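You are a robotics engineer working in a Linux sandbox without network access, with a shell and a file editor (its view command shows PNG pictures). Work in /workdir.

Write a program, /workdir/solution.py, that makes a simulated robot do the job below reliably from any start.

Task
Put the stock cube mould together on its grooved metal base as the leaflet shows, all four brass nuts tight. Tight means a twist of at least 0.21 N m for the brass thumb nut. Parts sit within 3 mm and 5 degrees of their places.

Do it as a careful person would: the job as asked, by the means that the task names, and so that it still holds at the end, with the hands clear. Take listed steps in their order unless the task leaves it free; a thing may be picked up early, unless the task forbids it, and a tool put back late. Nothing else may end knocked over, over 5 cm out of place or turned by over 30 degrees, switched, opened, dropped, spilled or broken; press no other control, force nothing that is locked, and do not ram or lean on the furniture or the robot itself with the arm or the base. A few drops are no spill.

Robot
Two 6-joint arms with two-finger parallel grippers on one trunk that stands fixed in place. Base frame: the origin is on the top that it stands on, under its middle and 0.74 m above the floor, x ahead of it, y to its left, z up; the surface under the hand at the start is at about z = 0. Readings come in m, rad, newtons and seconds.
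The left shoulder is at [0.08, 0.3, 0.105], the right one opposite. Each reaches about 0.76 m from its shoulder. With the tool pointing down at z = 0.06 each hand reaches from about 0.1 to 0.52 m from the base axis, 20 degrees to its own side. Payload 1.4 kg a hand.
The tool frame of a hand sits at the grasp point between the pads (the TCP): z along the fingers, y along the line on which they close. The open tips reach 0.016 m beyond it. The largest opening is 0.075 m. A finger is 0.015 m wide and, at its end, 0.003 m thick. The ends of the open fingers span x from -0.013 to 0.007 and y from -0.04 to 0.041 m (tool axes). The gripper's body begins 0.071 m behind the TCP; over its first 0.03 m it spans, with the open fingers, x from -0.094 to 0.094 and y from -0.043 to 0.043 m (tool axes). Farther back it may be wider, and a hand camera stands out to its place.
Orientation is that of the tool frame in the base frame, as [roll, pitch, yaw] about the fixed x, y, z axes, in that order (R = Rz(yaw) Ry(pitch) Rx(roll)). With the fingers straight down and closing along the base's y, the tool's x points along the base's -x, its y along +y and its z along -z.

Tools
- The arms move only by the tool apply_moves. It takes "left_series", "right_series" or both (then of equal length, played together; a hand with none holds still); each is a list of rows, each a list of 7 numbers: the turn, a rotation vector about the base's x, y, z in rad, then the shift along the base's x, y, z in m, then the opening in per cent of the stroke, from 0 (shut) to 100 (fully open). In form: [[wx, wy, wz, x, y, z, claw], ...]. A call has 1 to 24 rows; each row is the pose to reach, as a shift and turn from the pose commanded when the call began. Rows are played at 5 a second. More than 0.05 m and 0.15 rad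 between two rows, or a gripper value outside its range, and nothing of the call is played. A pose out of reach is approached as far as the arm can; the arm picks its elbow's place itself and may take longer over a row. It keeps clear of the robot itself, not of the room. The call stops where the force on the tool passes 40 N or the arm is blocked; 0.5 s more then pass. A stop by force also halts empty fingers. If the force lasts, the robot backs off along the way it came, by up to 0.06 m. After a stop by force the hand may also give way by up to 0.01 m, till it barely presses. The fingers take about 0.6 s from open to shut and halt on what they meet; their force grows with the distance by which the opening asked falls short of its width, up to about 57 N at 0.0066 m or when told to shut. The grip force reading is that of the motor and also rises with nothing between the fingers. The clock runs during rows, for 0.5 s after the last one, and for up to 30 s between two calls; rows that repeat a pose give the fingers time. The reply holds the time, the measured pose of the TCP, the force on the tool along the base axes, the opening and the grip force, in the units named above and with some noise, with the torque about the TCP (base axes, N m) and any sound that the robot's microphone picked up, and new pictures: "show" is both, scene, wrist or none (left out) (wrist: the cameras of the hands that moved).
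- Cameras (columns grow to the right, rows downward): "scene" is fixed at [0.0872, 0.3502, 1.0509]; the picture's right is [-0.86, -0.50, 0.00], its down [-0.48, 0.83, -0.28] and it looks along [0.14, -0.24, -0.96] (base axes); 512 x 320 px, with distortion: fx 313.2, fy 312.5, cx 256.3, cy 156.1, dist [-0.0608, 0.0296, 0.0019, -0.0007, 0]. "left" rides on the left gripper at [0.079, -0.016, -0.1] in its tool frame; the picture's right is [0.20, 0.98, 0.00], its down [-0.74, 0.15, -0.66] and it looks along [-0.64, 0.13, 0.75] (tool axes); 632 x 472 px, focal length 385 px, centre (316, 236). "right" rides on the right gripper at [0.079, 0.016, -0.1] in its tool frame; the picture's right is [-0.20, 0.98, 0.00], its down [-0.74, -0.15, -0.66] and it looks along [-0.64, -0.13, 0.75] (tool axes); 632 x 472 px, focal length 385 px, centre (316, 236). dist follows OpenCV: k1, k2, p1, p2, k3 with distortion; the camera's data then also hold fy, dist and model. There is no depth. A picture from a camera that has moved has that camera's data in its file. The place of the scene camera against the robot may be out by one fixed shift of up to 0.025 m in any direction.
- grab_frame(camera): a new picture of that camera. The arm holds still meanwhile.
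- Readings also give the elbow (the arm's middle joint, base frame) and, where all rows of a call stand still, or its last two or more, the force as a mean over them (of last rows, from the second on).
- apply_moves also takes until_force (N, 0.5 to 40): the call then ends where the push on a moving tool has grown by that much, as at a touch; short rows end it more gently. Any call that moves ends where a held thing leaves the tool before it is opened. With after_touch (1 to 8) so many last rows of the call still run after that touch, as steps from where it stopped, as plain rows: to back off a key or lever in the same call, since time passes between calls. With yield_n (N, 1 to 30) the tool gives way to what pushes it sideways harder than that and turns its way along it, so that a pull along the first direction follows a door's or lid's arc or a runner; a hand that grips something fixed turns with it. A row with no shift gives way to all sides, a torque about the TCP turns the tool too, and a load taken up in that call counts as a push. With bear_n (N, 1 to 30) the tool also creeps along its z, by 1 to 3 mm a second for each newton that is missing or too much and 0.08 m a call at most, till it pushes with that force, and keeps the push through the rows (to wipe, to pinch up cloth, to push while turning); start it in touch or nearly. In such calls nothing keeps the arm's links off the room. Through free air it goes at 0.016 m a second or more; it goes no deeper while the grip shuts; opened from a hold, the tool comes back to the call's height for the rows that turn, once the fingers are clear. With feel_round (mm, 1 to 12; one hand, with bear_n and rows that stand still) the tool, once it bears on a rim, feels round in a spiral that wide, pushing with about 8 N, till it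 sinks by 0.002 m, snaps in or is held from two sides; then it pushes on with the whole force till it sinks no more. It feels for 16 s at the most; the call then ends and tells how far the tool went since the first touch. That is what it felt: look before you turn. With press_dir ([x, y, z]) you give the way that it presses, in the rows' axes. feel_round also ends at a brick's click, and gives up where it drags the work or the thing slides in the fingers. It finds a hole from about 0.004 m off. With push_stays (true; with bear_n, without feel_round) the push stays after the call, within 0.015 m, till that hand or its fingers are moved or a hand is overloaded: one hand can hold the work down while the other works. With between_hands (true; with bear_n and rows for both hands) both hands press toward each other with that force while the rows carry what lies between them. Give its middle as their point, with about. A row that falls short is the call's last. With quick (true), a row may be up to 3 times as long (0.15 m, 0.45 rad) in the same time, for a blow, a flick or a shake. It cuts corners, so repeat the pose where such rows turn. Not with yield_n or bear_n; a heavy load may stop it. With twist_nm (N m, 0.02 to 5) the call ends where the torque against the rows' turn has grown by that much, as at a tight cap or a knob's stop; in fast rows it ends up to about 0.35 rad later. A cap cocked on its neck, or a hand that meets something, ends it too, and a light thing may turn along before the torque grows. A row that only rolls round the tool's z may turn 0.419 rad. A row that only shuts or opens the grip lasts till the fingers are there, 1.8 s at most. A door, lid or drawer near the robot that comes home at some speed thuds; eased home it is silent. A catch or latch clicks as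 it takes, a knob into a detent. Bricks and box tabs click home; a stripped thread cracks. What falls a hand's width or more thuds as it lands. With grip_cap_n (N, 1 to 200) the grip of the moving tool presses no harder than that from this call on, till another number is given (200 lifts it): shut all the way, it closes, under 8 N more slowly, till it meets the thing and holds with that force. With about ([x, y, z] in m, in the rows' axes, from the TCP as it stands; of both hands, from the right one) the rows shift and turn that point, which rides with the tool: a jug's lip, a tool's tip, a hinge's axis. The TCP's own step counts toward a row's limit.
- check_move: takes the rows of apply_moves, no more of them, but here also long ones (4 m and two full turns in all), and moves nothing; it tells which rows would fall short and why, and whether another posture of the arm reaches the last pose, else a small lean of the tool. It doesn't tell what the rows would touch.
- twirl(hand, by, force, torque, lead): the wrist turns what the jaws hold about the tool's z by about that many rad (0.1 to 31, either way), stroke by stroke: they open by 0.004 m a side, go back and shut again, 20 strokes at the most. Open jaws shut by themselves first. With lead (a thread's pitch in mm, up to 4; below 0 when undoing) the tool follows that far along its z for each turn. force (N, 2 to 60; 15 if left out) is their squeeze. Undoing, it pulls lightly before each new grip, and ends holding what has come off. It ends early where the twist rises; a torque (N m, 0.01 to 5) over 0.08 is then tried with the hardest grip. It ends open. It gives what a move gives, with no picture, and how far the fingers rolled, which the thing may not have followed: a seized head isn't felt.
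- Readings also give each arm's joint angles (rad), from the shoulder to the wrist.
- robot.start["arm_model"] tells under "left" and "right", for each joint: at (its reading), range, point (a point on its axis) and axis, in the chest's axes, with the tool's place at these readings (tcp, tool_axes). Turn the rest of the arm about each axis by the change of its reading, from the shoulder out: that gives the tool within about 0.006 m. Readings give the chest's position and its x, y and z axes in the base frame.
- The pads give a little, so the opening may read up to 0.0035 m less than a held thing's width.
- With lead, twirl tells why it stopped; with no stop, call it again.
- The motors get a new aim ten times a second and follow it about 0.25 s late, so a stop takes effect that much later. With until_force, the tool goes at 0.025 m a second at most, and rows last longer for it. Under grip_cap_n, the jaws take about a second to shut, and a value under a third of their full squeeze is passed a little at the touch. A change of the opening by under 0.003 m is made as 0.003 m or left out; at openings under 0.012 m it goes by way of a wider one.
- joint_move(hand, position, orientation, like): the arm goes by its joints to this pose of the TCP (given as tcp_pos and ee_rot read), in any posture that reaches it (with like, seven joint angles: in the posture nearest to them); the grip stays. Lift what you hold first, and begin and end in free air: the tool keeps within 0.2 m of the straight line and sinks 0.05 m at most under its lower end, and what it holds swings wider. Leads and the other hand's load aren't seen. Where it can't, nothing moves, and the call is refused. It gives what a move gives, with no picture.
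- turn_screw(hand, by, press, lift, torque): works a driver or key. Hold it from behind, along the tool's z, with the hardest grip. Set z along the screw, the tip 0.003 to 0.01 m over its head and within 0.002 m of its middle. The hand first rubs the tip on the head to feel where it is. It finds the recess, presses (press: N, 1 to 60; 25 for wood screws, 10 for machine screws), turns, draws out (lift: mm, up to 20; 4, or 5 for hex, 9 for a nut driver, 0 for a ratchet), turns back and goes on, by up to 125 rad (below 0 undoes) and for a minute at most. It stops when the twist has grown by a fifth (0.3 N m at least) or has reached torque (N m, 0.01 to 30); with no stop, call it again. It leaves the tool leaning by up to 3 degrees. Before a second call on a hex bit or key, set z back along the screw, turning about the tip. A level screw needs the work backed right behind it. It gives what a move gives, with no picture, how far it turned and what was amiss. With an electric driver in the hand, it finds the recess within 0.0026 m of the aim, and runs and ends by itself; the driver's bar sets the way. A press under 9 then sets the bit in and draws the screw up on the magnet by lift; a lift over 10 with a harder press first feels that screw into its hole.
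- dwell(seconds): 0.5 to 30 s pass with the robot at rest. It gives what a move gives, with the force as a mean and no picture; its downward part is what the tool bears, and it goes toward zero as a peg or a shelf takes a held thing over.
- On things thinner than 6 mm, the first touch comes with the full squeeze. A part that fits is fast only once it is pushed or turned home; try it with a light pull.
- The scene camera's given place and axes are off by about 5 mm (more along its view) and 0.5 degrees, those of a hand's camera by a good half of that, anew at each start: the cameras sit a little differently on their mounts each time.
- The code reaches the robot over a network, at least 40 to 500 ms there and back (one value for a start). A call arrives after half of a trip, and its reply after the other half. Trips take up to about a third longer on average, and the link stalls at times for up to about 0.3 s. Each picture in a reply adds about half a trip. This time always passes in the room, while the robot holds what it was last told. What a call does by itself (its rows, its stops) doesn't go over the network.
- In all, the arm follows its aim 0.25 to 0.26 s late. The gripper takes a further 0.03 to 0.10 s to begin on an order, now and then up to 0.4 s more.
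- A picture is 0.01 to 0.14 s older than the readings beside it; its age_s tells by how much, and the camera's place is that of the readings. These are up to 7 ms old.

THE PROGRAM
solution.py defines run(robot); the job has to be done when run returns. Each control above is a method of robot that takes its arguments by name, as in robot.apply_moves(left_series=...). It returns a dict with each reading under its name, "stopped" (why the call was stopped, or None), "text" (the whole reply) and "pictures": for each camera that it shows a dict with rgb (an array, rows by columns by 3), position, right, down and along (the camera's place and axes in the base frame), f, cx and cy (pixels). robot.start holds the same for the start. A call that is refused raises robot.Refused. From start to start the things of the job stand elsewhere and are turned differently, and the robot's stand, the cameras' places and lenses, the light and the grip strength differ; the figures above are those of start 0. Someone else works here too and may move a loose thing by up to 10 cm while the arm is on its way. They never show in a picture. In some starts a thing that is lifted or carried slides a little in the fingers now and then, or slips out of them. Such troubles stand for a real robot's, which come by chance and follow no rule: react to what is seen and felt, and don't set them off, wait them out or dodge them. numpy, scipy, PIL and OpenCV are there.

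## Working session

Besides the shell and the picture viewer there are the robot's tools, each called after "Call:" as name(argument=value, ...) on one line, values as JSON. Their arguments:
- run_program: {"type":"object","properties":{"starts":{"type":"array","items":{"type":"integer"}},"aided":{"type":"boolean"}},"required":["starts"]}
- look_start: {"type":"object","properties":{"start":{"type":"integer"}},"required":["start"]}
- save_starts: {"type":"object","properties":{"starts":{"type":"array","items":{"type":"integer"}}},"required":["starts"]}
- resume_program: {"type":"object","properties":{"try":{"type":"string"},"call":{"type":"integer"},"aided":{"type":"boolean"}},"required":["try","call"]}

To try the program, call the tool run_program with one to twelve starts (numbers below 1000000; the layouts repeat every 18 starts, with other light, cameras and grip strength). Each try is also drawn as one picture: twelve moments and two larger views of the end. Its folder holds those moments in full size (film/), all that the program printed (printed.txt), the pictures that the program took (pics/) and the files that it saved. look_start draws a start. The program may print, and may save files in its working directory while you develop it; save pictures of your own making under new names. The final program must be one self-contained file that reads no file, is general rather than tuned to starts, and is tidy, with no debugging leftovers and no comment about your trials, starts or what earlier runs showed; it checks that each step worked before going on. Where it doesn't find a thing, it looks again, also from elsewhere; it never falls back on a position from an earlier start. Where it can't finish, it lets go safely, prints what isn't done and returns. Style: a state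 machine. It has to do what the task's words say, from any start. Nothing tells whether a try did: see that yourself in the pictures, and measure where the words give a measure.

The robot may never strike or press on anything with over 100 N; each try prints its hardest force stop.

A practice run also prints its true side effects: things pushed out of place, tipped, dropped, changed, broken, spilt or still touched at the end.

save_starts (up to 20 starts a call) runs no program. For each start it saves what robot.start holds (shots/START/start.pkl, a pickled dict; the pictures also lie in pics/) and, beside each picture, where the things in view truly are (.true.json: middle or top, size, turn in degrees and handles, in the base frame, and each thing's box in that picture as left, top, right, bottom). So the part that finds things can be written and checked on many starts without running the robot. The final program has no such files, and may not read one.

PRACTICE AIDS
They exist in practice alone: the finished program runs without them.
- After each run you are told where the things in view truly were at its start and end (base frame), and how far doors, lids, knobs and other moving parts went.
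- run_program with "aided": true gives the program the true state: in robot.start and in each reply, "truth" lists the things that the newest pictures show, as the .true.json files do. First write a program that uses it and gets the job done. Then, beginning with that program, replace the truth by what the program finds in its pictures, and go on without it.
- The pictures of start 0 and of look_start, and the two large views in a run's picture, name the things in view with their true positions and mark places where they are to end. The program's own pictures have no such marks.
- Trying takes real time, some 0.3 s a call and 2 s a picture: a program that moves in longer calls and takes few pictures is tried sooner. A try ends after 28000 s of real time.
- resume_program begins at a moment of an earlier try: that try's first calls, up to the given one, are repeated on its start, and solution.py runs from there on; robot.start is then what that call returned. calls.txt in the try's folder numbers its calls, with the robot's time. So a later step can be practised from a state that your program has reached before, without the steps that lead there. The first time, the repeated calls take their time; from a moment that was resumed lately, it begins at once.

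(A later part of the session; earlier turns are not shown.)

```bash
cd /workdir; cat src/40_arm.py src/50_table.py
```

```text
# ----------------------------------------------------------------------------------------------
# The arms: kinematics, their errors, and the moves that the robot is asked for
# ----------------------------------------------------------------------------------------------

JOINTS = [0, 1, 3, 4, 5, 6]
STROKE = 0.075
FLIP = np.diag([-1.0, 1.0, -1.0])
# For each joint: how far its command must lead to overcome friction, its backlash (rad), its spring (N m / rad).
DEAD_BAND = np.array([0.006, 0.0115, 0.0095, 0.0105, 0.01, 0.0065])
BACKLASH = np.array([0.0023, 0.0, 0.0, 0.0007, 0.002, 0.0007])
STIFFNESS = np.array([90.0, 95.0, 95.0, 10.0, 11.0, 10.0])
PLAY = spread(0.0012, 0.004)
PARKED = 1.35


def row_between(A, B, claw):
    return [*turn_of(B[:3, :3] @ A[:3, :3].T).tolist(), *(B[:3, 3] - A[:3, 3]).tolist(), float(claw)]


class Chain:
    """A turning base, three pitch joints in one plane, a sideways wrist and a roll."""

    def __init__(self, start, side):
        model = start["arm_model"][side]
        q, self.range = np.array(model["at"])[JOINTS], np.array(model["range"])[JOINTS]
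        point, axis = np.array(model["point"])[JOINTS] + start["chest position"], np.array(model["axis"])[JOINTS]
        self.foot = point[0] * (1, 1, 0)
        self.sign = np.sign(axis[0, 2])
        outward = np.cross(axis[1], EZ)
        wrist = point[4] + axis[4] * (axis[4] @ (point[5] - point[4]))
        plane = np.array([[(p - self.foot) @ outward, p[2]] for p in (point[1], point[2], point[3], wrist)])
        links = np.diff(plane, axis=0)
        self.shoulder, self.lengths = plane[0], np.linalg.norm(links, axis=1)
        self.bends = wrap(np.arctan2(links[:, 0], links[:, 1]) - np.cumsum(q[1:4]))
        self.reach = np.array(model["tool_axes"]) @ (np.array(model["tcp"]) + start["chest position"] - wrist)

    def forward(self, q):
        """The tool's pose, and a point on and the direction of each joint's axis."""
        heading = turn(EZ * self.sign * q[0])
        angles = np.cumsum(q[1:4]) + self.bends
        plane = np.cumsum(np.r_[[self.shoulder], np.c_[np.sin(angles), np.cos(angles)] * self.lengths[:, None]], 0)
        points = self.foot + plane[:, :1] * heading[:, 0] + plane[:, 1:] * EZ
        pitched = heading @ turn(EY * (q[1:4].sum() - np.pi))
        leaned = pitched @ turn(-EX * self.sign * (q[4] - np.pi / 2))
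        R = leaned @ turn(-EZ * self.sign * q[5]) @ FLIP
        axes = np.array([EZ * self.sign, *[heading[:, 1]] * 3, -self.sign * pitched[:, 0], -self.sign * leaned[:, 2]])
        return pose(R, points[3] + R @ self.reach), np.r_[[self.foot], points, points[3:]], axes

    def tool(self, q):
        return self.forward(q)[0]

    def solve(self, T):
        """The joint angles for a tool pose; out of reach, the elbow comes out straight."""
        wrist = T[:3, 3] - T[:3, :3] @ self.reach - self.foot
        heading = np.arctan2(wrist[1], wrist[0])
        R = turn(-EZ * heading) @ T[:3, :3] @ FLIP
        pitch, lean, roll = np.arctan2(R[0, 2], R[2, 2]), -np.arcsin(np.clip(R[1, 2], -1, 1)), np.arctan2(R[1, 0], R[1, 1])
        last = pitch + np.pi + self.bends[2]
        span = np.array([np.hypot(wrist[0], wrist[1]), wrist[2]]) - self.shoulder - self.lengths[2] * np.array([np.sin(last), np.cos(last)])
        upper, lower = self.lengths[:2]
        cosine = (span @ span - upper ** 2 - lower ** 2) / (2 * upper * lower)
        elbow = np.arccos(np.clip(cosine, -1, 1))
        first = np.arctan2(span[0], span[1]) - np.arctan2(lower * np.sin(elbow), upper + lower * np.cos(elbow))
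        q1 = first - self.bends[0]
        q2 = first + elbow - self.bends[1] - q1
        return np.array([self.sign * heading, q1, q2, pitch + np.pi - q1 - q2, np.pi / 2 - self.sign * lean, -self.sign * roll])

    def room(self, q):
        """The least angle that any joint has left, with a straight elbow counted as a limit."""
        return min((q - self.range[:, 0]).min(), (self.range[:, 1] - q).min(), (q[2] + self.bends[1] - self.bends[0] - 0.3) / 2)


class Hand:
    """One arm: where its tool truly is, as far as the filter knows, and how to send it somewhere."""

    def __init__(self, robot, belief, side):
        self.robot, self.belief, self.side = robot, belief, side
        self.chain = Chain(robot.start, side)
        self.outward = 1 if side == "left" else -1
        # Joint offsets (6), the stand's pose (6), sag of four joints (4), passing play at the tool (6).
        self.errors = np.zeros(22)
        self.states = belief.enrol(self, 22)
        self.play_states = slice(self.states.stop - 6, self.states.stop)
        belief.reset(self.states, np.r_[0.012, 0.015, 0.025, 0.04, 0.04, 0.045, spread(0.004, 0.015), 0.028, 0.03, 0.04, 0.03, PLAY])
        self.q, self.slack, self.friction = None, np.zeros(6), np.ones(6)
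        self.held = self.grip = self.picture = None
        self.read(robot.start)
        self.claw = 100.0
        self.camera = Frame(belief)
        self.camera.put(self, inverse(self.reading) @ Picture(robot.start["pictures"][side]).place, spread(0.0025, 0.004))
        self.fingers = Frame(belief)
        self.fingers.put(self, np.eye(4), spread(0.0001, 0.001))

    def nudge(self, change):
        self.errors = self.errors + change

    def save(self):
        return self.errors.copy()

    def restore(self, errors):
        self.errors = errors.copy()

    def loosen(self, deviation):
        self.belief.covariance[self.play_states, self.play_states] += np.diag(deviation ** 2)

    def levers(self, q):
        """For joints 1 to 4, about how hard the arm's weight turns them."""
        T, points, axes = self.chain.forward(q)
        weight = (points[4] + T[:3, 3]) / 2
        return np.cross(weight - points[1:5], axes[1:5])[:, 2] - (0.3, 0.2, 0, 0)

    def bent(self, q):
        return q + self.errors[:6] + np.r_[0, self.errors[12:16] * self.levers(q), 0]

    def stand(self):
        foot = pose(np.eye(3), self.chain.foot)
        return foot @ step(self.errors[6:12]) @ inverse(foot)

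    def pose_at(self, q):
        return self.stand() @ self.chain.tool(self.bent(q)) @ step(self.errors[16:])

    def pose(self):
        return self.pose_at(self.q)

    def sensitivity(self):
        _, points, axes = self.chain.forward(self.bent(self.q))
        joints = adjoint(self.stand()) @ np.c_[np.cross(points, axes), axes].T
        twists = np.zeros((6, STATES))
        twists[:, self.states] = np.c_[joints, adjoint(pose(np.eye(3), self.chain.foot)),
                                       joints[:, 1:5] * self.levers(self.q), adjoint(self.pose())]
        return twists

    def solve(self, T):
        """The joint readings at which the tool truly is at T, and the room that the joints have there."""
        bent = self.chain.solve(inverse(self.stand()) @ T @ inverse(step(self.errors[16:])))
        q = 2 * bent - self.bent(bent - self.errors[:6]) - self.errors[:6]
        return q, self.chain.room(q)

    def fade(self, kept):
        """Keeps only a share of what is known about the play at the tool."""
        play, covariance = self.play_states, self.belief.covariance
        self.errors[16:] *= kept
        covariance[play, :] *= kept
        covariance[:, play] *= kept
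        covariance[play, play] += np.diag((1 - kept ** 2) * PLAY ** 2)

    def recall(self, q):
        """Thinks of the arm as standing at other readings, to study a picture that was taken there."""
        if q is not self.q:
            self.q = q
            self.fade(0.0)

    def read(self, reply):
        """Takes in the readings of a reply. The play at the tool changes as the arm moves."""
        side = self.side
        reading = pose(Rotation.from_euler("xyz", reply[side + "_ee_rot"]).as_matrix(), reply[side + "_tcp_pos"])
        self.motors = (self.chain.solve(reading) + np.array(reply[side + "_joint angles"])[JOINTS]) / 2
        if self.q is None:
            self.q = self.motors
        else:
            self.q = np.clip(self.q, self.motors - BACKLASH, self.motors + BACKLASH)
            moved = twist_of(inverse(self.reading) @ reading)
            self.fade(np.exp(-np.linalg.norm(moved[:3]) / 0.04 - np.linalg.norm(moved[3:]) / 0.3 - 0.15))
        self.reading = reading
        self.opening, self.grip_force = reply[side + "_opening"], reply[side + "_grasp_force"]
        self.force, self.torque = np.array(reply[side + "_force"]), np.array(reply[side + "_ft_torque"])
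        self.reply = reply

    def play(self, changes, claws=None, touch=False, speed=1.0, **options):
        """Plays changes of the joint commands, in as many rows as they need."""
        start, command = self.q, self.q + self.slack
        limits = self.chain.range + (0.012, -0.012)
        changes = [np.clip(command + change, *limits.T) - command for change in changes]
        rows = [(command, self.chain.tool(command), self.claw)]
        for change, claw in zip(changes, claws or [self.claw] * len(changes)):
            before = rows[-1]
            for count in itertools.count(1):
                postures = np.linspace(before[0], command + change, count + 1)[1:]
                poses = [before[1], *map(self.chain.tool, postures)]
                gaps = np.array([twist_of(inverse(A) @ B) for A, B in zip(poses, poses[1:])])
                if max(np.linalg.norm(gaps[:, :3], axis=1).max() / 0.047, np.linalg.norm(gaps[:, 3:], axis=1).max() / 0.14,
                       np.abs(postures[0] - before[0]).max() / 0.2) < speed:
                    break
            rows += [(q, T, claw) for q, T in zip(postures, poses[1:])]
        if np.abs(rows[-1][0] - rows[-2][0]).max() > 0.06:
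            rows.append(rows[-1])
        if speed > 1:
            options["quick"] = True
        while len(rows) > 1:
            series = [row_between(rows[0][1], T, claw) for _, T, claw in rows[1:25]]
            reply = self.robot.apply_moves(**{self.side + "_series": series}, **options)
            self.read(reply)
            rows = rows[len(series):]
            self.claw = rows[0][2]
            short = next((why for what, why in reply.items() if "out of reach" in what), None)
            if reply["stopped"] or short:
                self.slack = np.zeros(6)
                raise (Setback if reply["stopped"] else OutOfReach)(f"{self.side} arm: {reply['stopped'] or short}")
        self.note_slack(start, changes, touch)

    def note_slack(self, start, changes, touch):
        """Keeps track of how far each command now leads its joint, and learns the dead bands."""
        steps = np.diff([np.zeros(6), *changes], axis=0)
        last = np.zeros(6)
        for one in steps:
            last = np.where(one * last >= 0, last + one, np.where(np.abs(one) > 0.002, one, last))
        way, band, steady = np.sign(last), self.dead_band(self.q), np.abs(changes[-1] - last) < 0.002
        driven = ((np.abs(last) > 2.3 * band) | steady & ((self.q - start) * way > 0.003)) & (not touch)
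        self.q = np.where(driven, self.motors - way * BACKLASH, self.q)
        grown = changes[-1] - (self.q - start)
        if np.abs(changes[-1]).max() < 0.4 and (np.abs(self.slack) < 1.5 * band).all():
            turned = driven & steady & (self.slack * way < -0.85 * band)
            self.friction += 0.15 * turned * (np.clip(self.friction * np.abs(grown) / band / 2, 0.4, 2.2) - self.friction)
        self.slack = self.slack + grown
        if not touch:
            self.slack = np.where(driven, way * band, np.clip(self.slack, -1.4 * band, 1.4 * band))

    def dead_band(self, q):
        """How far each command has to lead before its joint moves; the shoulder sticks more at long reach."""
        return DEAD_BAND * self.friction * (1, 1 + 1.8 * self.levers(q)[0], 1, 1, 1, 1)

    def follow(self, path, claws=None, pushes=None, **options):
        """Goes through these joint readings; each command leads by what the joint's friction swallows.

        With pushes (a force at the tool for each row, base axes) it also leads by what the springs give.
        """
        changes, before, band = [], self.q, self.dead_band(path[-1])
        slack = np.clip(self.slack, -band, band)
        for k, q in enumerate(path):
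            way = q - before
            slack = np.where(np.abs(way) > 0.0015, np.sign(way) * band, slack)
            spring = 0.0
            if pushes is not None:
                T, points, axes = self.chain.forward(q)
                spring = np.cross(axes, T[:3, 3] - points) @ pushes[k] / STIFFNESS
            changes.append(q - self.q + slack + spring - self.slack)
            before = np.where(np.abs(way) > 0.0015, q, before)
        self.play(changes, claws, **options)

    def relax(self):
        """Takes back whatever push the arm has built up."""
        self.follow([self.q], touch=True)

    def trace(self, poses, **options):
        self.follow([self.posture(T) for T in poses], **options)

    def posture(self, T):
        """The joint readings for a pose; the tool leans outward or inward about its point if only that reaches it."""
        out = (T[:3, 3] - self.chain.foot) * (1, 1, 0)
        axis = np.cross(out, EZ) / np.linalg.norm(out)
        for lean in sorted(np.arange(45, -30 if np.linalg.norm(out) < 0.25 else -1, -1) * 0.02, key=abs):
            q, _ = self.solve(pose(turn(axis * lean) @ T[:3, :3], T[:3, 3]))
            roll = np.clip(q[5], *(self.chain.range[5] + (0.035, -0.035)))
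            if abs(roll - q[5]) < 0.15 and self.chain.room(np.r_[q[:5], roll]) > 0.03:
                return np.r_[q[:5], roll]
        raise OutOfReach(f"the {self.side} arm can't reach {T[:3, 3].round(3)}")

    def leeway(self, q):
        """About how far the gripper is from where the robot would halt it, for coming near a foot, an arm or the mast."""
        T, joints, _ = self.chain.forward(q)
        body, rail, camera = apply(T, [(-0.02, 0, -0.052), (-0.043, 0, -0.122), (0.087, -0.02 * self.outward, -0.145)])
        x, y, z = np.r_[body[0], abs(body[1]), body[2]] - np.abs(self.chain.foot)
        upper, lens = joints[2] - joints[1], camera - joints[1]
        return min(np.linalg.norm((x, max(0.0, abs(y) - 0.065), z - 0.05)) - 0.095, np.linalg.norm((x, y, z - 0.107)) - 0.114,
                   np.linalg.norm(lens - upper * np.clip(lens @ upper / (upper @ upper), 0, 1)) - 0.068,
                   np.linalg.norm(rail[:2] - self.chain.foot[:2] * (1, -1)) - 0.135,
                   np.linalg.norm(body[:2]) - 0.1, np.linalg.norm(camera[:2]) - 0.05)

    def clear_of_robot(self, T):
        """A pose moved sideways to where the tool can swing freely."""
        for post, radius in ((self.chain.foot, 0.15), (self.chain.foot * (1, -1, 1), 0.2), (np.zeros(3), 0.15)):
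            out = (T[:3, 3] - post) * (1, 1, 0)
            T = shifted(T, out * max(0.0, radius / np.linalg.norm(out) - 1))
        return T

    def barred(self, T):
        """Whether the robot says that it would halt this arm on the last of its way down to a pose, or just beside it."""
        above = self.posture(self.clear_of_robot(raised(T, 0.1)))
        stops = [raised(T, 0.05), *(shifted(T, 0.005 * (side - EZ)) for side in (EX, EY, -EX, -EY))]
        postures = [*np.linspace(self.q, above, 11)[1:], *map(self.posture, stops)]
        here = self.chain.tool(self.q + self.slack)
        series = [row_between(here, self.chain.tool(q), 60.0) for q in postures]
        text = self.robot.check_move(**{self.side + "_series": series})["text"]
        return any(f"row {row}: the arm would meet the robot's body" in text for row in range(11, len(series) + 1))

    def line(self, goal, pace=0.03):
        """Poses along the straight way from here to a goal."""
        here = self.pose()
        shift, spin = goal[:3, 3] - here[:3, 3], turn_of(goal[:3, :3] @ here[:3, :3].T)
        count = int(max(np.linalg.norm(shift) / pace, np.linalg.norm(spin) / 0.13)) + 1
        return [pose(turn(spin * k / count) @ here[:3, :3], here[:3, 3] + shift * k / count) for k in range(1, count + 1)]

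    def go(self, goal, pace=0.025, **options):
        self.trace(self.line(goal, pace), **options)

    def points(self, opening=None):
        return gripper_points(self.claw * STROKE / 100 if opening is None else opening, self.camera.local[:3, 3])

    def loaded_points(self):
        if self.held is None:
            return self.points()
        return np.r_[self.points(self.opening), apply(self.held.local, self.held.shape.outline())]

    def miss(self, goal):
        """Shift and turn (base axes) that are still missing to a pose."""
        here = self.pose()
        return np.r_[goal[:3, 3] - here[:3, 3], turn_of(goal[:3, :3] @ here[:3, :3].T)]

    def settle(self, goal, side=0.001, height=0.0015, lean=0.015, yaw=0.008, tries=3):
        """Corrects the pose until it is within these bounds of the goal; gives the number of moves made."""
        goal, bounds = self.pose_at(self.posture(goal)), np.array([side, side, height, lean, lean, yaw])
        for done in range(tries):
            miss = self.miss(goal)
            if (np.abs(miss) < bounds).all():
                return done
            T, points, axes = self.chain.forward(self.q)
            slopes = np.c_[np.cross(axes, T[:3, 3] - points), axes].T / bounds[:, None]
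            options, leads = [], self.slack / self.dead_band(self.q)
            for moving in itertools.product((False, True), repeat=6):
                change = np.zeros(6)
                if any(moving):
                    change[list(moving)] = np.linalg.lstsq(slopes[:, list(moving)], miss / bounds, rcond=None)[0]
                reverses = np.abs(np.sign(change) - leads) * moving
                cost = np.sum((miss / bounds - slopes @ change) ** 2) + 0.15 * sum(moving) + 0.1 * reverses.sum()
                options.append((cost, change))
            change = min(options, key=lambda option: option[0])[1]
            if not change.any():
                return done
            self.follow([np.clip(self.q + change, *self.chain.range.T)])
        return tries

    def stance(self, heading, radius=0.14, spin=0.0):
        """A pose high over the table, at a heading counted from straight ahead toward the arm's own side."""
        heading *= self.outward
        return tool_down(self.chain.foot + (radius * np.cos(heading), radius * np.sin(heading), 0.15), heading + spin)

    def parked(self):
        return raised(self.stance(PARKED, 0.22), 0.06)

    def heading_to(self, T):
        return np.arctan2(T[1, 3] - self.chain.foot[1], T[0, 3] - self.chain.foot[0])

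    def open_to(self, width, rows=1, **options):
        claw = float(np.clip(100 * width / STROKE, 0, 100))
        self.play([np.zeros(6)] * rows, [claw] * rows, touch=True, **options)

    def look(self):
        """A new picture of the hand's camera, with the gripper taken out of it."""
        reply = self.robot.apply_moves(**{self.side + "_series": [[0.0] * 6 + [self.claw]]}, show="wrist")
        before = self.q
        self.read(reply)
        self.slack = self.slack - (self.q - before)
        picture = self.picture = Picture(reply["pictures"][self.side])
        picture.free[int(0.82 * picture.height):] = 0
        for hull in finger_hulls(self.opening):
            picture.block(apply(inverse(self.camera.local), hull), 5)
        return picture

    def calibrate(self, data):
        """Finds the camera's place on the hand from the fingers in its picture."""
        picture = Picture(data)
        self.fingers.shape = fingers_shape(self.opening)
        self.belief.observe(picture, self.camera, [self.fingers], [[self.fingers]])


# ----------------------------------------------------------------------------------------------
# The table seen from above: where parts seem to lie, and where there is room
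# ----------------------------------------------------------------------------------------------

CELL = 0.004
CORNER = np.array([-0.12, -0.76])
CELLS = np.stack(np.meshgrid(np.arange(206), np.arange(380), indexing="ij"), -1) * CELL + CORNER
# For each thing that lies on the table: how many there are, and how much of it each colour may cover.
LOOKS = {"base": (1, {GREY: 1.0, DARK: 0.15}), "lid": (1, {GREEN: 1.0}),
         "cross rack": (1, {ORANGE: 0.8, WOOD: 0.55, BRASS: 0.3}), "long rack": (1, {WOOD: 0.7, GREY: 0.5, DARK: 0.25}),
         "bar": (2, {WOOD: 1.0, ORANGE: 0.5}), "nut": (4, {BRASS: 1.0, ORANGE: 0.3, WOOD: 0.3})}


def overhead(picture, eye, height):
    """The picture's colour shares on a level plane; zero where it doesn't see that plane well."""
    points = np.dstack([CELLS, np.full(CELLS.shape[:2], height)])
    local = apply(inverse(eye), points)
    steep = (local[..., 2] > 0.05) & (np.linalg.norm(CELLS - eye[:2, 3], axis=2) < 2.4 * eye[2, 3])
    return (picture.lookup(picture.colours(), picture.pixels(local)) * steep[..., None]).astype(np.float32)


def stencils(kind, yaw, cell):
    """Weights for the cells that a part covers and for those round it."""
    length, width, height = SHAPES[kind].size
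    count = int((np.hypot(length, width) / 2 + 0.025) / cell)
    offsets = np.stack(np.meshgrid(*[np.arange(-count, count + 1) * cell] * 2, indexing="ij"), -1) @ turn(EZ * yaw)[:2, :2]
    if kind == "nut":
        outside = np.linalg.norm(offsets, axis=2) - NUT_RADIUS
    else:
        outside = (np.abs(offsets) - (length / 2, width / 2)).max(2)
    inner, outer = np.clip(-outside / CELL, 0, 1), np.clip(2 - np.abs(outside - 0.008 - height / 3) / CELL, 0, 1)
    return (inner / inner.sum()).astype(np.float32), (outer / outer.sum()).astype(np.float32)


def sightings(picture, eye, kind, caps):
    """Where things of a kind seem to lie: their merits and poses, the best first."""
    scale = 1 if kind in ("bar", "nut") else 2
    shares, cells = (cv2.resize(layers, None, fx=1 / scale, fy=1 / scale, interpolation=cv2.INTER_LINEAR)
                     for layers in (overhead(picture, eye, 0.7 * SHAPES[kind].size[2]), CELLS))
    own = shares[..., list(caps)]
    if (own.sum(2) > 0.5).sum() < 6:
        return []
    seen = shares.sum(2)
    rows, columns = (slice(max(0, k.min() - 12), k.max() + 12) for k in np.nonzero(seen))
    inside = np.dstack([seen, own])[rows, columns]
    outside = np.dstack([seen, seen - shares[..., TABLE] + 2 * own.sum(2)])[rows, columns]
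    yaws = np.linspace(0, np.pi, {"nut": 1, "bar": 36}.get(kind, 24), endpoint=False)
    merits = []
    for yaw in yaws:
        inner, outer = (cv2.filter2D(layers, -1, stencil, borderType=cv2.BORDER_CONSTANT)
                        for layers, stencil in zip((inside, outside), stencils(kind, yaw, scale * CELL)))
        cover = np.minimum(inner[..., 1:] / (0.85 * inner[..., :1] + 0.15), list(caps.values())).sum(2)
        merits.append(cover - (outer[..., 1] / 3 + 0.15 * (1 - outer[..., 0])) / (0.85 * outer[..., 0] + 0.15))
    merit, best = np.max(merits, 0), np.argmax(merits, 0)
    cells, found = cells[rows, columns], []
    while merit.max() > 0.4 and len(found) < LOOKS[kind][0] + 2:
        at = np.unravel_index(merit.argmax(), merit.shape)
        place = flat(*cells[at], 0, yaws[best[at]])
        found.append((float(merit[at]), place))
        local = np.abs((cells - cells[at]) @ place[:2, :2])
        merit[(local < np.array(SHAPES[kind].size[:2]) / 2 + 0.012).all(2)] = 0
    return found


def cells_of(points):
    return tuple(np.clip(((points[:, :2] - CORNER) / CELL).round().astype(int), 0, np.array(CELLS.shape[:2]) - 1).T)


def disc(radius):
    return cv2.getStructuringElement(cv2.MORPH_ELLIPSE, (2 * int(radius / CELL) + 1,) * 2)


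class Room:
    """What is in the way: the parts, the robot's own posts, and whatever didn't look like bare table."""

    def __init__(self, belief, hands):
        self.belief = belief
        self.feet = [hand.chain.foot[:2] for hand in hands]
        self.bare = np.zeros(CELLS.shape[:2], np.uint8)
        self.covered, self.heights = self.bare.copy(), np.zeros(CELLS.shape[:2])

    def chart(self, views):
        """Maps the table from pictures and their eyes. Unknown things, such as the leaflet, count as steep hills."""
        for part in filter(Frame.on_table, self.belief.parts):
            local = np.abs((CELLS - part.pose()[:2, 3]) @ part.pose()[:2, :2])
            self.covered |= (local < np.array(part.shape.size[:2]) / 2).all(2)
        for picture, eye in views:
            self.bare |= cv2.morphologyEx(np.uint8(overhead(picture, eye, 0.0)[..., TABLE] > 0.5), cv2.MORPH_OPEN, disc(0.008))
        self.bare = cv2.morphologyEx(self.bare | self.covered, cv2.MORPH_CLOSE, disc(0.008))
        level = self.bare | cv2.dilate(self.covered, disc(0.02))
        for foot in self.feet:
            level |= np.linalg.norm(CELLS - foot, axis=2) < 0.2
        self.heights = np.minimum(2 * CELL * cv2.distanceTransform(1 - level, cv2.DIST_L2, 3), 0.3)

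    def clearance(self, points, ignore=()):
        """The least distance from some points to anything but the table and the parts to ignore."""
        heights = self.heights[cells_of(points)]
        gaps = [0.05, np.where(heights > 0.015, (points[:, 2] - heights) / 2, 1).min(),
                np.linalg.norm(points[:, :2], axis=1).min() - 0.07]
        gaps += [np.maximum(np.linalg.norm(points[:, :2] - foot, axis=1) - 0.055, points[:, 2] - 0.08).min() for foot in self.feet]
        for part in self.belief.known():
            if part not in ignore:
                local = apply(inverse(part.pose()), points)
                solids = part.shape.solids
                near = ((local > solids[:, 0].min(0) - 0.025) & (local < solids[:, 1].max(0) + 0.025)).all(1)
                if near.any():
                    gaps.append(part.shape.gap(local[near]).min())
        return min(gaps)

    def vacant(self, part, T):
        """Whether a part could lie at T with some room round it."""
        outline = apply(T, part.shape.outline())
        around = np.vstack([outline + shift for shift in 0.012 * np.array([EX, -EX, EY, -EY])])
        return self.bare[cells_of(around)].all() and self.clearance(outline, [part]) > 0.02
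```

```bash
cd /workdir; cat src/60_plan.py; cat src/80_job.py
```

```text
# ----------------------------------------------------------------------------------------------
# Choosing the hand, the grip and the way
# ----------------------------------------------------------------------------------------------

TILTS = np.r_[0:0.65:0.1, -0.2, -0.4, -0.6]
BEARABLE = 4.0


class Grip:
    """A way to hold a part. Tips is the pose of the finger tips on it, with z toward where the hand comes from."""

    def __init__(self, tips, tilt, width, opening, cost):
        self.tips, self.tilt, self.width, self.opening, self.cost = tips, tilt, width, opening, cost
        self.tool = tips @ tool_down((0, 0, 0), 0, tilt) @ flat(z=-FINGER_TIP)


def grips(tips, places, width, opening, cost=0.0, tilt_cost=0.5):
    return [Grip(tips @ flat(place), tilt, width, opening, cost + max(tilt_cost * tilt, -2 * tilt) + 12 * abs(place))
            for place in places for tilt in TILTS]


def side_grips(kind, place, depth):
    """Grips across the height of a part that lies on its side. They take it by an end, to leave room for the other hand."""
    _, width, height = SHAPES[kind].size
    face = pose(turn(EX * np.pi / 2), (0, depth - width / 2, height / 2))
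    return [grip for yaw in (0, np.pi) for grip in grips(face @ flat(yaw=yaw), (place,), height, height + 0.013, -12 * place, 1.5)]


GRIPS = {"long slat": grips(flat(z=0.020), (0, -0.03, 0.03, -0.06, 0.06), 0.005, 0.018),
         "cross slat": grips(flat(z=0.019), (-0.002, -0.032, 0.028), 0.005, 0.016, tilt_cost=1.2),
         "lid": grips(flat(z=0.016), (0,), 0.0155, 0.034) + grips(flat(z=0.016, yaw=np.pi / 2), (0,), 0.047, 0.064, 1.0),
         "bar": grips(flat(z=0.004), (0, -0.025, 0.025, -0.05, 0.05), 0.024, 0.040),
         "nut": grips(flat(z=0.005), (0,), 0.027, 0.042)}
SIDE_GRIPS = {"long slat": side_grips("long slat", 0.06, 0.0045), "cross slat": side_grips("cross slat", 0.052, 0.0045),
              "lid": [], "bar": side_grips("bar", 0.06, 0.016), "nut": []}
# The height over its seat at which each part is lined up.
GATES = {"long slat": 0.016, "cross slat": 0.034, "lid": 0.012, "bar": 0.030, "nut": 0.010}

# A pose on the base or in a rack, or on the table if the parent is None. Seats are the places of the leaflet.
Target = collections.namedtuple("Target", "parent local seat")
# The grip fits the part once the part's frame is turned by spin. A meeting is the pose at which the other hand offers it.
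Plan = collections.namedtuple("Plan", "cost hand part meeting grip spin target")
MEETINGS = [flat(x, y, 0.17, yaw) @ pose(turn(EX * roll), 0) for x in (0.2, 0.28) for y in (-0.05, 0.05)
            for yaw in np.arange(12) * np.pi / 6 for roll in (-1.0, -0.6)]


def where(target):
    return target.local if target.parent is None else target.parent.pose() @ target.local


def upright(T):
    return flat(*T[:3, 3], yaw_of(T))


def attitude(part):
    """The pose in which a part is gripped; a slight lean is put down to the eye."""
    return upright(part.pose()) if part.seat is not None or tilt_of(part.pose()) < 0.06 else part.pose()


class Reach:
    """A hand at a part or a target, whose frame is turned by spin to suit it."""

    def __init__(self, hand, site, spin, tool, cost):
        self.hand, self.site, self.spin, self.tool, self.cost = hand, site, spin, tool, cost

    def allowed(self):
        with contextlib.suppress(OutOfReach):
            return self.tool is None or self.hand.leeway(self.hand.solve(self.tool)[0]) > 0.03 or not self.hand.barred(self.tool)


class Planner:
    def __init__(self, belief, hands, room):
        self.belief, self.hands, self.room = belief, hands, room
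        self.mishaps = []

    def strain(self, hand, T, rise, opening, part, margin=0.04):
        """The cost of working at a tool pose and a little above it: it grows near joint limits and obstacles."""
        if np.linalg.norm(T[:2, 3] - hand.chain.foot[:2]) > 0.66:
            return np.inf
        q, room = hand.solve(T)
        if room > margin:
            room = min(room, hand.solve(raised(T, rise))[1])
        if room <= margin:
            return np.inf
        outside = hand.points(opening)
        points = apply(T, outside)
        if points[:, 2].min() < -0.004:
            return np.inf
        gap, leeway = min(self.room.clearance(points, [part]), points[outside[:, 2] < -0.02, 2].min()), hand.leeway(q)
        if rise and leeway < 0.06:
            leeway = min(leeway, hand.leeway(hand.solve(raised(T, 0.05))[0]))
        return 0.03 / room + np.exp(-gap / 0.004) + 2.5 * np.exp(-leeway / 0.014)

    def aversion(self, hand, T):
        """The cost of going back to about where something went wrong."""
        twists = [twist_of(inverse(T) @ other) for culprit, other in self.mishaps if culprit is hand]
        return sum(1.5 * np.exp(-np.linalg.norm(twist[:3]) / 0.12 - np.linalg.norm(twist[3:]) / 0.6) for twist in twists)

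    def reaches(self, part, sites, rise, ways):
        """For each way (a hand and a grip), the bearable reaches at some sites, which come with the part's pose there."""
        found = collections.defaultdict(list)
        for (hand, grip), (site, T) in itertools.product(ways, sites):
            spins = (0.0, np.pi)
            if part.kind == "nut":
                spins = hand.heading_to(T) - yaw_of(T) + np.arange(-1.8, 1.9, 0.45) if tilt_of(T) < 0.3 else (0.0, np.pi)
            for spin in spins:
                tool = T @ flat(yaw=spin) @ grip.tool
                cost = self.strain(hand, tool, rise, grip.opening, part)
                if cost < BEARABLE:
                    found[hand, grip].append(Reach(hand, site, spin, tool, cost + self.aversion(hand, tool)))
        return found

    def picks(self, part, choice=None):
        if part.parent not in self.hands:
            return self.reaches(part, [((part, None), attitude(part))], 0.02, itertools.product(self.hands, choice or GRIPS[part.kind]))
        if part.parent.grip in SIDE_GRIPS[part.kind]:
            return self.takeovers(part, part.parent)
        return {(part.parent, part.parent.grip): [Reach(part.parent, (part, None), 0.0, None, 0.0)]}

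    def takeovers(self, part, giver):
        """The reaches with which the other hand can take a part from the giver, each hand staying on its own side."""
        taker, = set(self.hands) - {giver}
        found = collections.defaultdict(list)
        for meeting in MEETINGS:
            offer = meeting @ inverse(part.local)
            cost = self.strain(giver, offer, 0.02, giver.grip.opening, part, 0.1)
            if cost < 1 and offer[1, 2] * giver.outward < -0.3:
                ways = [(taker, grip) for grip in GRIPS[part.kind] if grip.tips[0, 3] > 0.02]
                for way, reaches in self.reaches(part, [((part, meeting), meeting)], 0.04, ways).items():
                    for reach in reaches:
                        gap = np.linalg.norm(apply(reach.tool - offer, (-0.02, 0, -0.052))) - 0.145
                        reach.cost += cost + np.exp(-gap / 0.015)
                        found[way] += [reach] * int(gap > 0)
        return found

    def places(self, part, targets, ways):
        rise = GATES[part.kind] if targets[0].seat else 0.015
        return self.reaches(part, [(target, where(target)) for target in targets], rise, ways)

    @staticmethod
    def join(picks, places, limit=np.inf):
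        """The cheapest plan with the same hand and grip at both ends, if there is one under a limit."""
        pairs = [(way[1].cost + pick.cost + place.cost, way, pick, place)
                 for way in picks for pick in picks[way] for place in places.get(way, ())]
        for cost, (hand, grip), pick, place in sorted(pairs, key=lambda pair: pair[0]):
            if cost < limit and pick.allowed and place.allowed:
                return Plan(cost, hand, *pick.site, grip, pick.spin, place.site._replace(local=place.site.local @ flat(yaw=place.spin)))
        return None

    def stopovers(self, part):
        """Places where a part can be set down to be gripped anew: empty slots for slats, bare table for the rest."""
        if part.kind.endswith("slat"):
            for rack in self.belief.known("long rack", part.kind.replace("slat", "rack")):
                taken = [other.local[1, 3] for other in self.belief.family(rack) if other is not rack]
                for y in rack.shape.slots:
                    if all(abs(y - other) > 0.01 for other in taken):
                        yield Target(rack, flat(0, y, RACK_FLOOR), False)
            return
        spots = sorted(itertools.product(np.arange(0.14, 0.45, 0.03), np.arange(-0.36, 0.37, 0.03)),
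                       key=lambda spot: np.hypot(spot[0] - 0.24, spot[1]))
        for x, y in spots:
            for yaw in (0,) if part.kind == "nut" else np.arange(6) * np.pi / 6:
                if self.room.vacant(part, flat(x, y, 0, yaw)):
                    yield Target(None, flat(x, y, 0, yaw), False)

    def plan(self, parts, seats):
        """The cheapest way to bring one of the parts to one of the seats, or to a stopover on the way."""
        ways = list(itertools.product(self.hands, GRIPS[parts[0].kind]))
        picks, places = {part: self.picks(part) for part in parts}, self.places(parts[0], seats, ways)
        parts = sorted(parts, key=lambda part: min((pick.cost for some in picks[part].values() for pick in some), default=np.inf))
        if not picks[parts[0]]:
            return self.tumble(parts[0]) if parts[0].kind == "nut" else self.salvage(parts[0], places, seats[0])
        best = None
        for part in parts:
            best = self.join(picks[part], places, best.cost if best else np.inf) or best
        if best is None or best.cost > BEARABLE:
            for count, stop in enumerate(itertools.islice(self.stopovers(parts[0]), 60)):
                there, limit = self.places(parts[0], [stop], ways), best.cost - 1 if best else np.inf
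                first = self.join(picks[parts[0]], there, limit)
                if first and (second := self.join(there, places, limit - first.cost)):
                    best = first._replace(cost=first.cost + second.cost + 1)
                if best and count >= 10:
                    break
        return best

    def salvage(self, part, places, seat):
        """A plan to pick up a part that lies on its side, best with the hand that isn't needed at its seat."""
        options = [(grip.cost + reach.cost + all(other is hand for other, _ in places), hand, grip, reach)
                   for (hand, grip), reaches in self.picks(part, SIDE_GRIPS[part.kind]).items() for reach in reaches]
        for cost, hand, grip, reach in sorted(options, key=lambda option: option[0]):
            if reach.allowed:
                return Plan(cost, hand, part, None, grip, reach.spin, seat)
        return None

    def tumble(self, nut):
        """A plan to set a fallen nut down turned toward upright, by as much as the wrist can rock. Its y has to be level."""
        lean = tilt_of(nut.pose())
        tips = flat(z=0.011) @ pose(turn(-EY * lean), 0) @ flat(z=-0.004)
        picks = self.picks(nut, [grip for yaw in (0, np.pi) for grip in grips(tips @ flat(yaw=yaw), (0,), 0.027, 0.042)])
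        rest = pose(turn(EY * max(0.0, lean - 1.25)), 0)
        rest = raised(rest, -apply(rest, nut.shape.edges[:, :3])[:, 2].min().clip(max=-0.002))
        for stop in itertools.islice(self.stopovers(nut), 60):
            targets = [stop._replace(local=stop.local @ flat(yaw=yaw) @ rest) for yaw in np.arange(16) * np.pi / 8]
            if plan := self.join(picks, self.places(nut, targets, picks)):
                return plan
        return None

    def aside(self, part):
        """A plan to set a held part down anywhere safe."""
        picks = self.picks(part)
        return next(filter(None, (self.join(picks, self.places(part, [stop], picks)) for stop in self.stopovers(part))), None)

    def strokes(self, nut):
        """The hand, its grip and the run of yaws (clockwise) that turn a nut on its stud farthest at a time."""
        options = []
        for hand, grip in itertools.product(self.hands, GRIPS["nut"]):
            run, heading = [], hand.heading_to(nut.pose())
            cost = 2.5 * abs(grip.tilt) + self.aversion(hand, flat(*nut.pose()[:3, 3], heading) @ grip.tool)
            for yaw in heading + np.arange(2.4, -2.41, -0.1):
                fine = self.strain(hand, flat(*nut.pose()[:3, 3], yaw) @ grip.tool, 0.003, grip.opening, nut, 0.07) < 0.9
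                run = run + [yaw] if fine else []
                if len(run) > 6:
                    options.append((min(0.1 * len(run), 3.3) - cost - 0.01 * abs(len(run) - 33), hand, grip, np.array(run)))
        if not options:
            raise Setback("no hand can turn this nut")
        return max(options, key=lambda option: option[0])[1:]


# ----------------------------------------------------------------------------------------------
# The job
# ----------------------------------------------------------------------------------------------

STUDS = [(x, y) for x in (-STUD_X, STUD_X) for y in (-STUD_Y, STUD_Y)]
# The leaflet's steps, each with its seats on the base.
LEAFLET = {"long slat": [flat(0, (k - 1.5) * PITCH, GROOVE_FLOOR) for k in range(4)],
           "cross slat": [flat((k - 2.5) * PITCH, 0, BASE_TOP, np.pi / 2) for k in range(6)],
           "lid": [flat(0, 0, GRID_TOP - LID_SKIRT)],
           "bar": [flat(x, 0, BAR_FLOOR, np.pi / 2) for x in (-STUD_X, STUD_X)],
           "nut": [flat(x, y, NUT_START) for x, y in STUDS]}
# Sweeps of the hands (radius and spin), each of which shows the table from another side.
SWEEPS = ((0.22, 0.0), (0.2, -1.4), (0.14, 0.0), (0.2, 1.4))
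PATIENCE = 10
# Where the machine goes on to when one of its last states fails.
WAY_OUT = {"give_up": "set_down", "set_down": "clear", "clear": "report"}


class Job:
    """The state machine. Each state is a method that gives the name of the next one."""

    def __init__(self, robot):
        self.robot, self.bench = robot, Bench(robot)
        self.state, self.plan, self.fitting, self.wanted, self.trouble = "survey", None, None, None, None
        self.detours, self.sweeps = 0, 0
        self.rounds = collections.Counter()

    def run(self):
        while self.state:
            try:
                self.state = getattr(self, self.state)()
            except (Setback, self.robot.Refused) as trouble:
                print(f"{self.state}: {trouble}")
                self.trouble, self.detours = trouble, self.detours + 1
                self.state = WAY_OUT.get(self.state, "give_up" if self.detours > PATIENCE else "recover")

    def seated(self, kind):
        return [part for part in self.bench.belief.parts if part.kind == kind and part.parent is self.bench.base and part.seat is not None]

    def open_seats(self, kind):
        return [Target(self.bench.base, seat, True) for seat in LEAFLET[kind]
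                if all(apart(seat, part.seat) > 0.01 for part in self.seated(kind))]

    def survey(self):
        for hand in self.bench.hands:
            hand.calibrate(self.robot.start["pictures"][hand.side])
        self.bench.glance(self.robot.start["pictures"]["scene"])
        self.bench.sweep()
        for kind in self.bench.missing():
            self.bench.visit_hints(kind, 3)
        return "choose"

    def choose(self):
        bench = self.bench
        held = bench.working and bench.working.held
        kind = next((kind for kind in LEAFLET if self.open_seats(kind)), None)
        parts = [held] if held else [part for part in bench.belief.known(kind) if part not in self.seated(kind)]
        if bench.base.local is None or kind and not parts:
            self.wanted = "base" if bench.base.local is None else kind.replace("slat", "rack")
            return "search"
        if kind is None:
            return "screw"
        seats = sorted(self.open_seats(kind), key=lambda seat: -apart(where(seat), parts[0].root().pose()))
        begun = [(part, seat) for part in parts for seat in seats if apart(part.pose(), where(seat)) < 0.014]
        if begun:
            parts, seats = [begun[0][0]], [begun[0][1]]
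        if held and held.kind != kind:
            self.plan = bench.planner.aside(held)
        else:
            self.plan = bench.planner.plan(parts, seats[:1] if kind.endswith("slat") else seats)
        if self.plan is None:
            raise Setback(f"no way was found to bring a {kind} to its place")
        self.fitting = Fitting(bench, self.plan)
        return "carry" if held else "pick"

    def search(self):
        bench = self.bench
        if bench.working and not bench.working.held:
            bench.park(bench.working)
        bench.glance(self.robot.grab_frame(camera="scene")["pictures"]["scene"])
        if self.wanted not in bench.missing():
            return "give_up"
        bench.visit_hints(self.wanted, 3)
        if self.wanted in bench.missing():
            self.sweeps += 1
            bench.sweep(*SWEEPS[(self.sweeps - 1) % len(SWEEPS)])
            bench.visit_hints(self.wanted, 3)
        if self.wanted in bench.missing():
            raise Setback(f"a {self.wanted} is still missing")
        return "choose"

    def pick(self):
        self.bench.pick(self.plan)
        return "carry"

    def carry(self):
        if not self.fitting.interlocked():
            self.fitting.carry()
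        return "fit"

    def fit(self):
        self.fitting.fit()
        return "release"

    def release(self):
        self.fitting.release()
        return "inspect"

    def inspect(self):
        self.fitting.inspect()
        if self.plan.target.seat:
            return "progress"
        self.detours += 1
        return "give_up" if self.detours > PATIENCE else "choose"

    def screw(self):
        """Goes round the nuts three times: to run them down, to tighten them, and to make sure that they stayed tight."""
        nut = min(self.seated("nut"), key=lambda nut: (self.rounds[nut], nut.pose()[1, 3]))
        if self.rounds[nut] == 3:
            return "clear"
        if self.rounds[nut] == 0:
            Screwing(self.bench, nut).run_down()
        else:
            Screwing(self.bench, nut).tighten()
        self.rounds[nut] += 1
        return "progress"

    def progress(self):
        self.detours = 0
        self.bench.planner.mishaps.clear()
        return "choose"

    def recover(self):
        bench, hand = self.bench, self.bench.working
        if hand:
            bench.planner.mishaps.append((hand, hand.pose()))
            if hand.held and self.fitting.interlocked():
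                return "release"
        if isinstance(self.trouble, Lost) and self.trouble.part.parent in bench.hands:
            self.trouble.part.loosen(2 * SLIPPED)
        elif isinstance(self.trouble, Lost):
            bench.forget(self.trouble.part)
        if hand:
            bench.retreat(hand)
        return "choose"

    def give_up(self):
        """Puts a part that is still held into a rack or onto the table."""
        bench, hand = self.bench, self.bench.working
        if hand and hand.held and not self.fitting.interlocked():
            bench.retreat(hand)
            plan = hand.held and bench.planner.aside(hand.held)
            if not plan:
                return "set_down"
            self.fitting = Fitting(bench, plan)
            self.fitting.carry()
            self.fitting.fit()
        if hand and hand.held:
            self.fitting.release()
        return "clear"

    def set_down(self):
        """Lowers a part that couldn't be put away until it touches something."""
        hand = self.bench.working
        if hand.held:
            hand.go(raised(hand.pose(), -apply(hand.pose(), hand.loaded_points())[:, 2].min()), 0.005, until_force=6)
        return "clear"

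    def clear(self):
        if hand := self.bench.working:
            hand.held = None
            self.bench.retreat(hand)
            self.bench.park(hand)
        return "report"

    def report(self):
        undone = [f"{len(self.open_seats(kind))} x {kind} not in place" for kind in LEAFLET if self.open_seats(kind)]
        if loose := sum(self.rounds[nut] < 2 for nut in self.bench.things["nut"]):
            undone.append(f"{loose} x nut not tight")
        print("Not done: " + ", ".join(undone) if undone else "The mould is together and its four nuts are tight.")


def run(robot):
    Job(robot).run()
```

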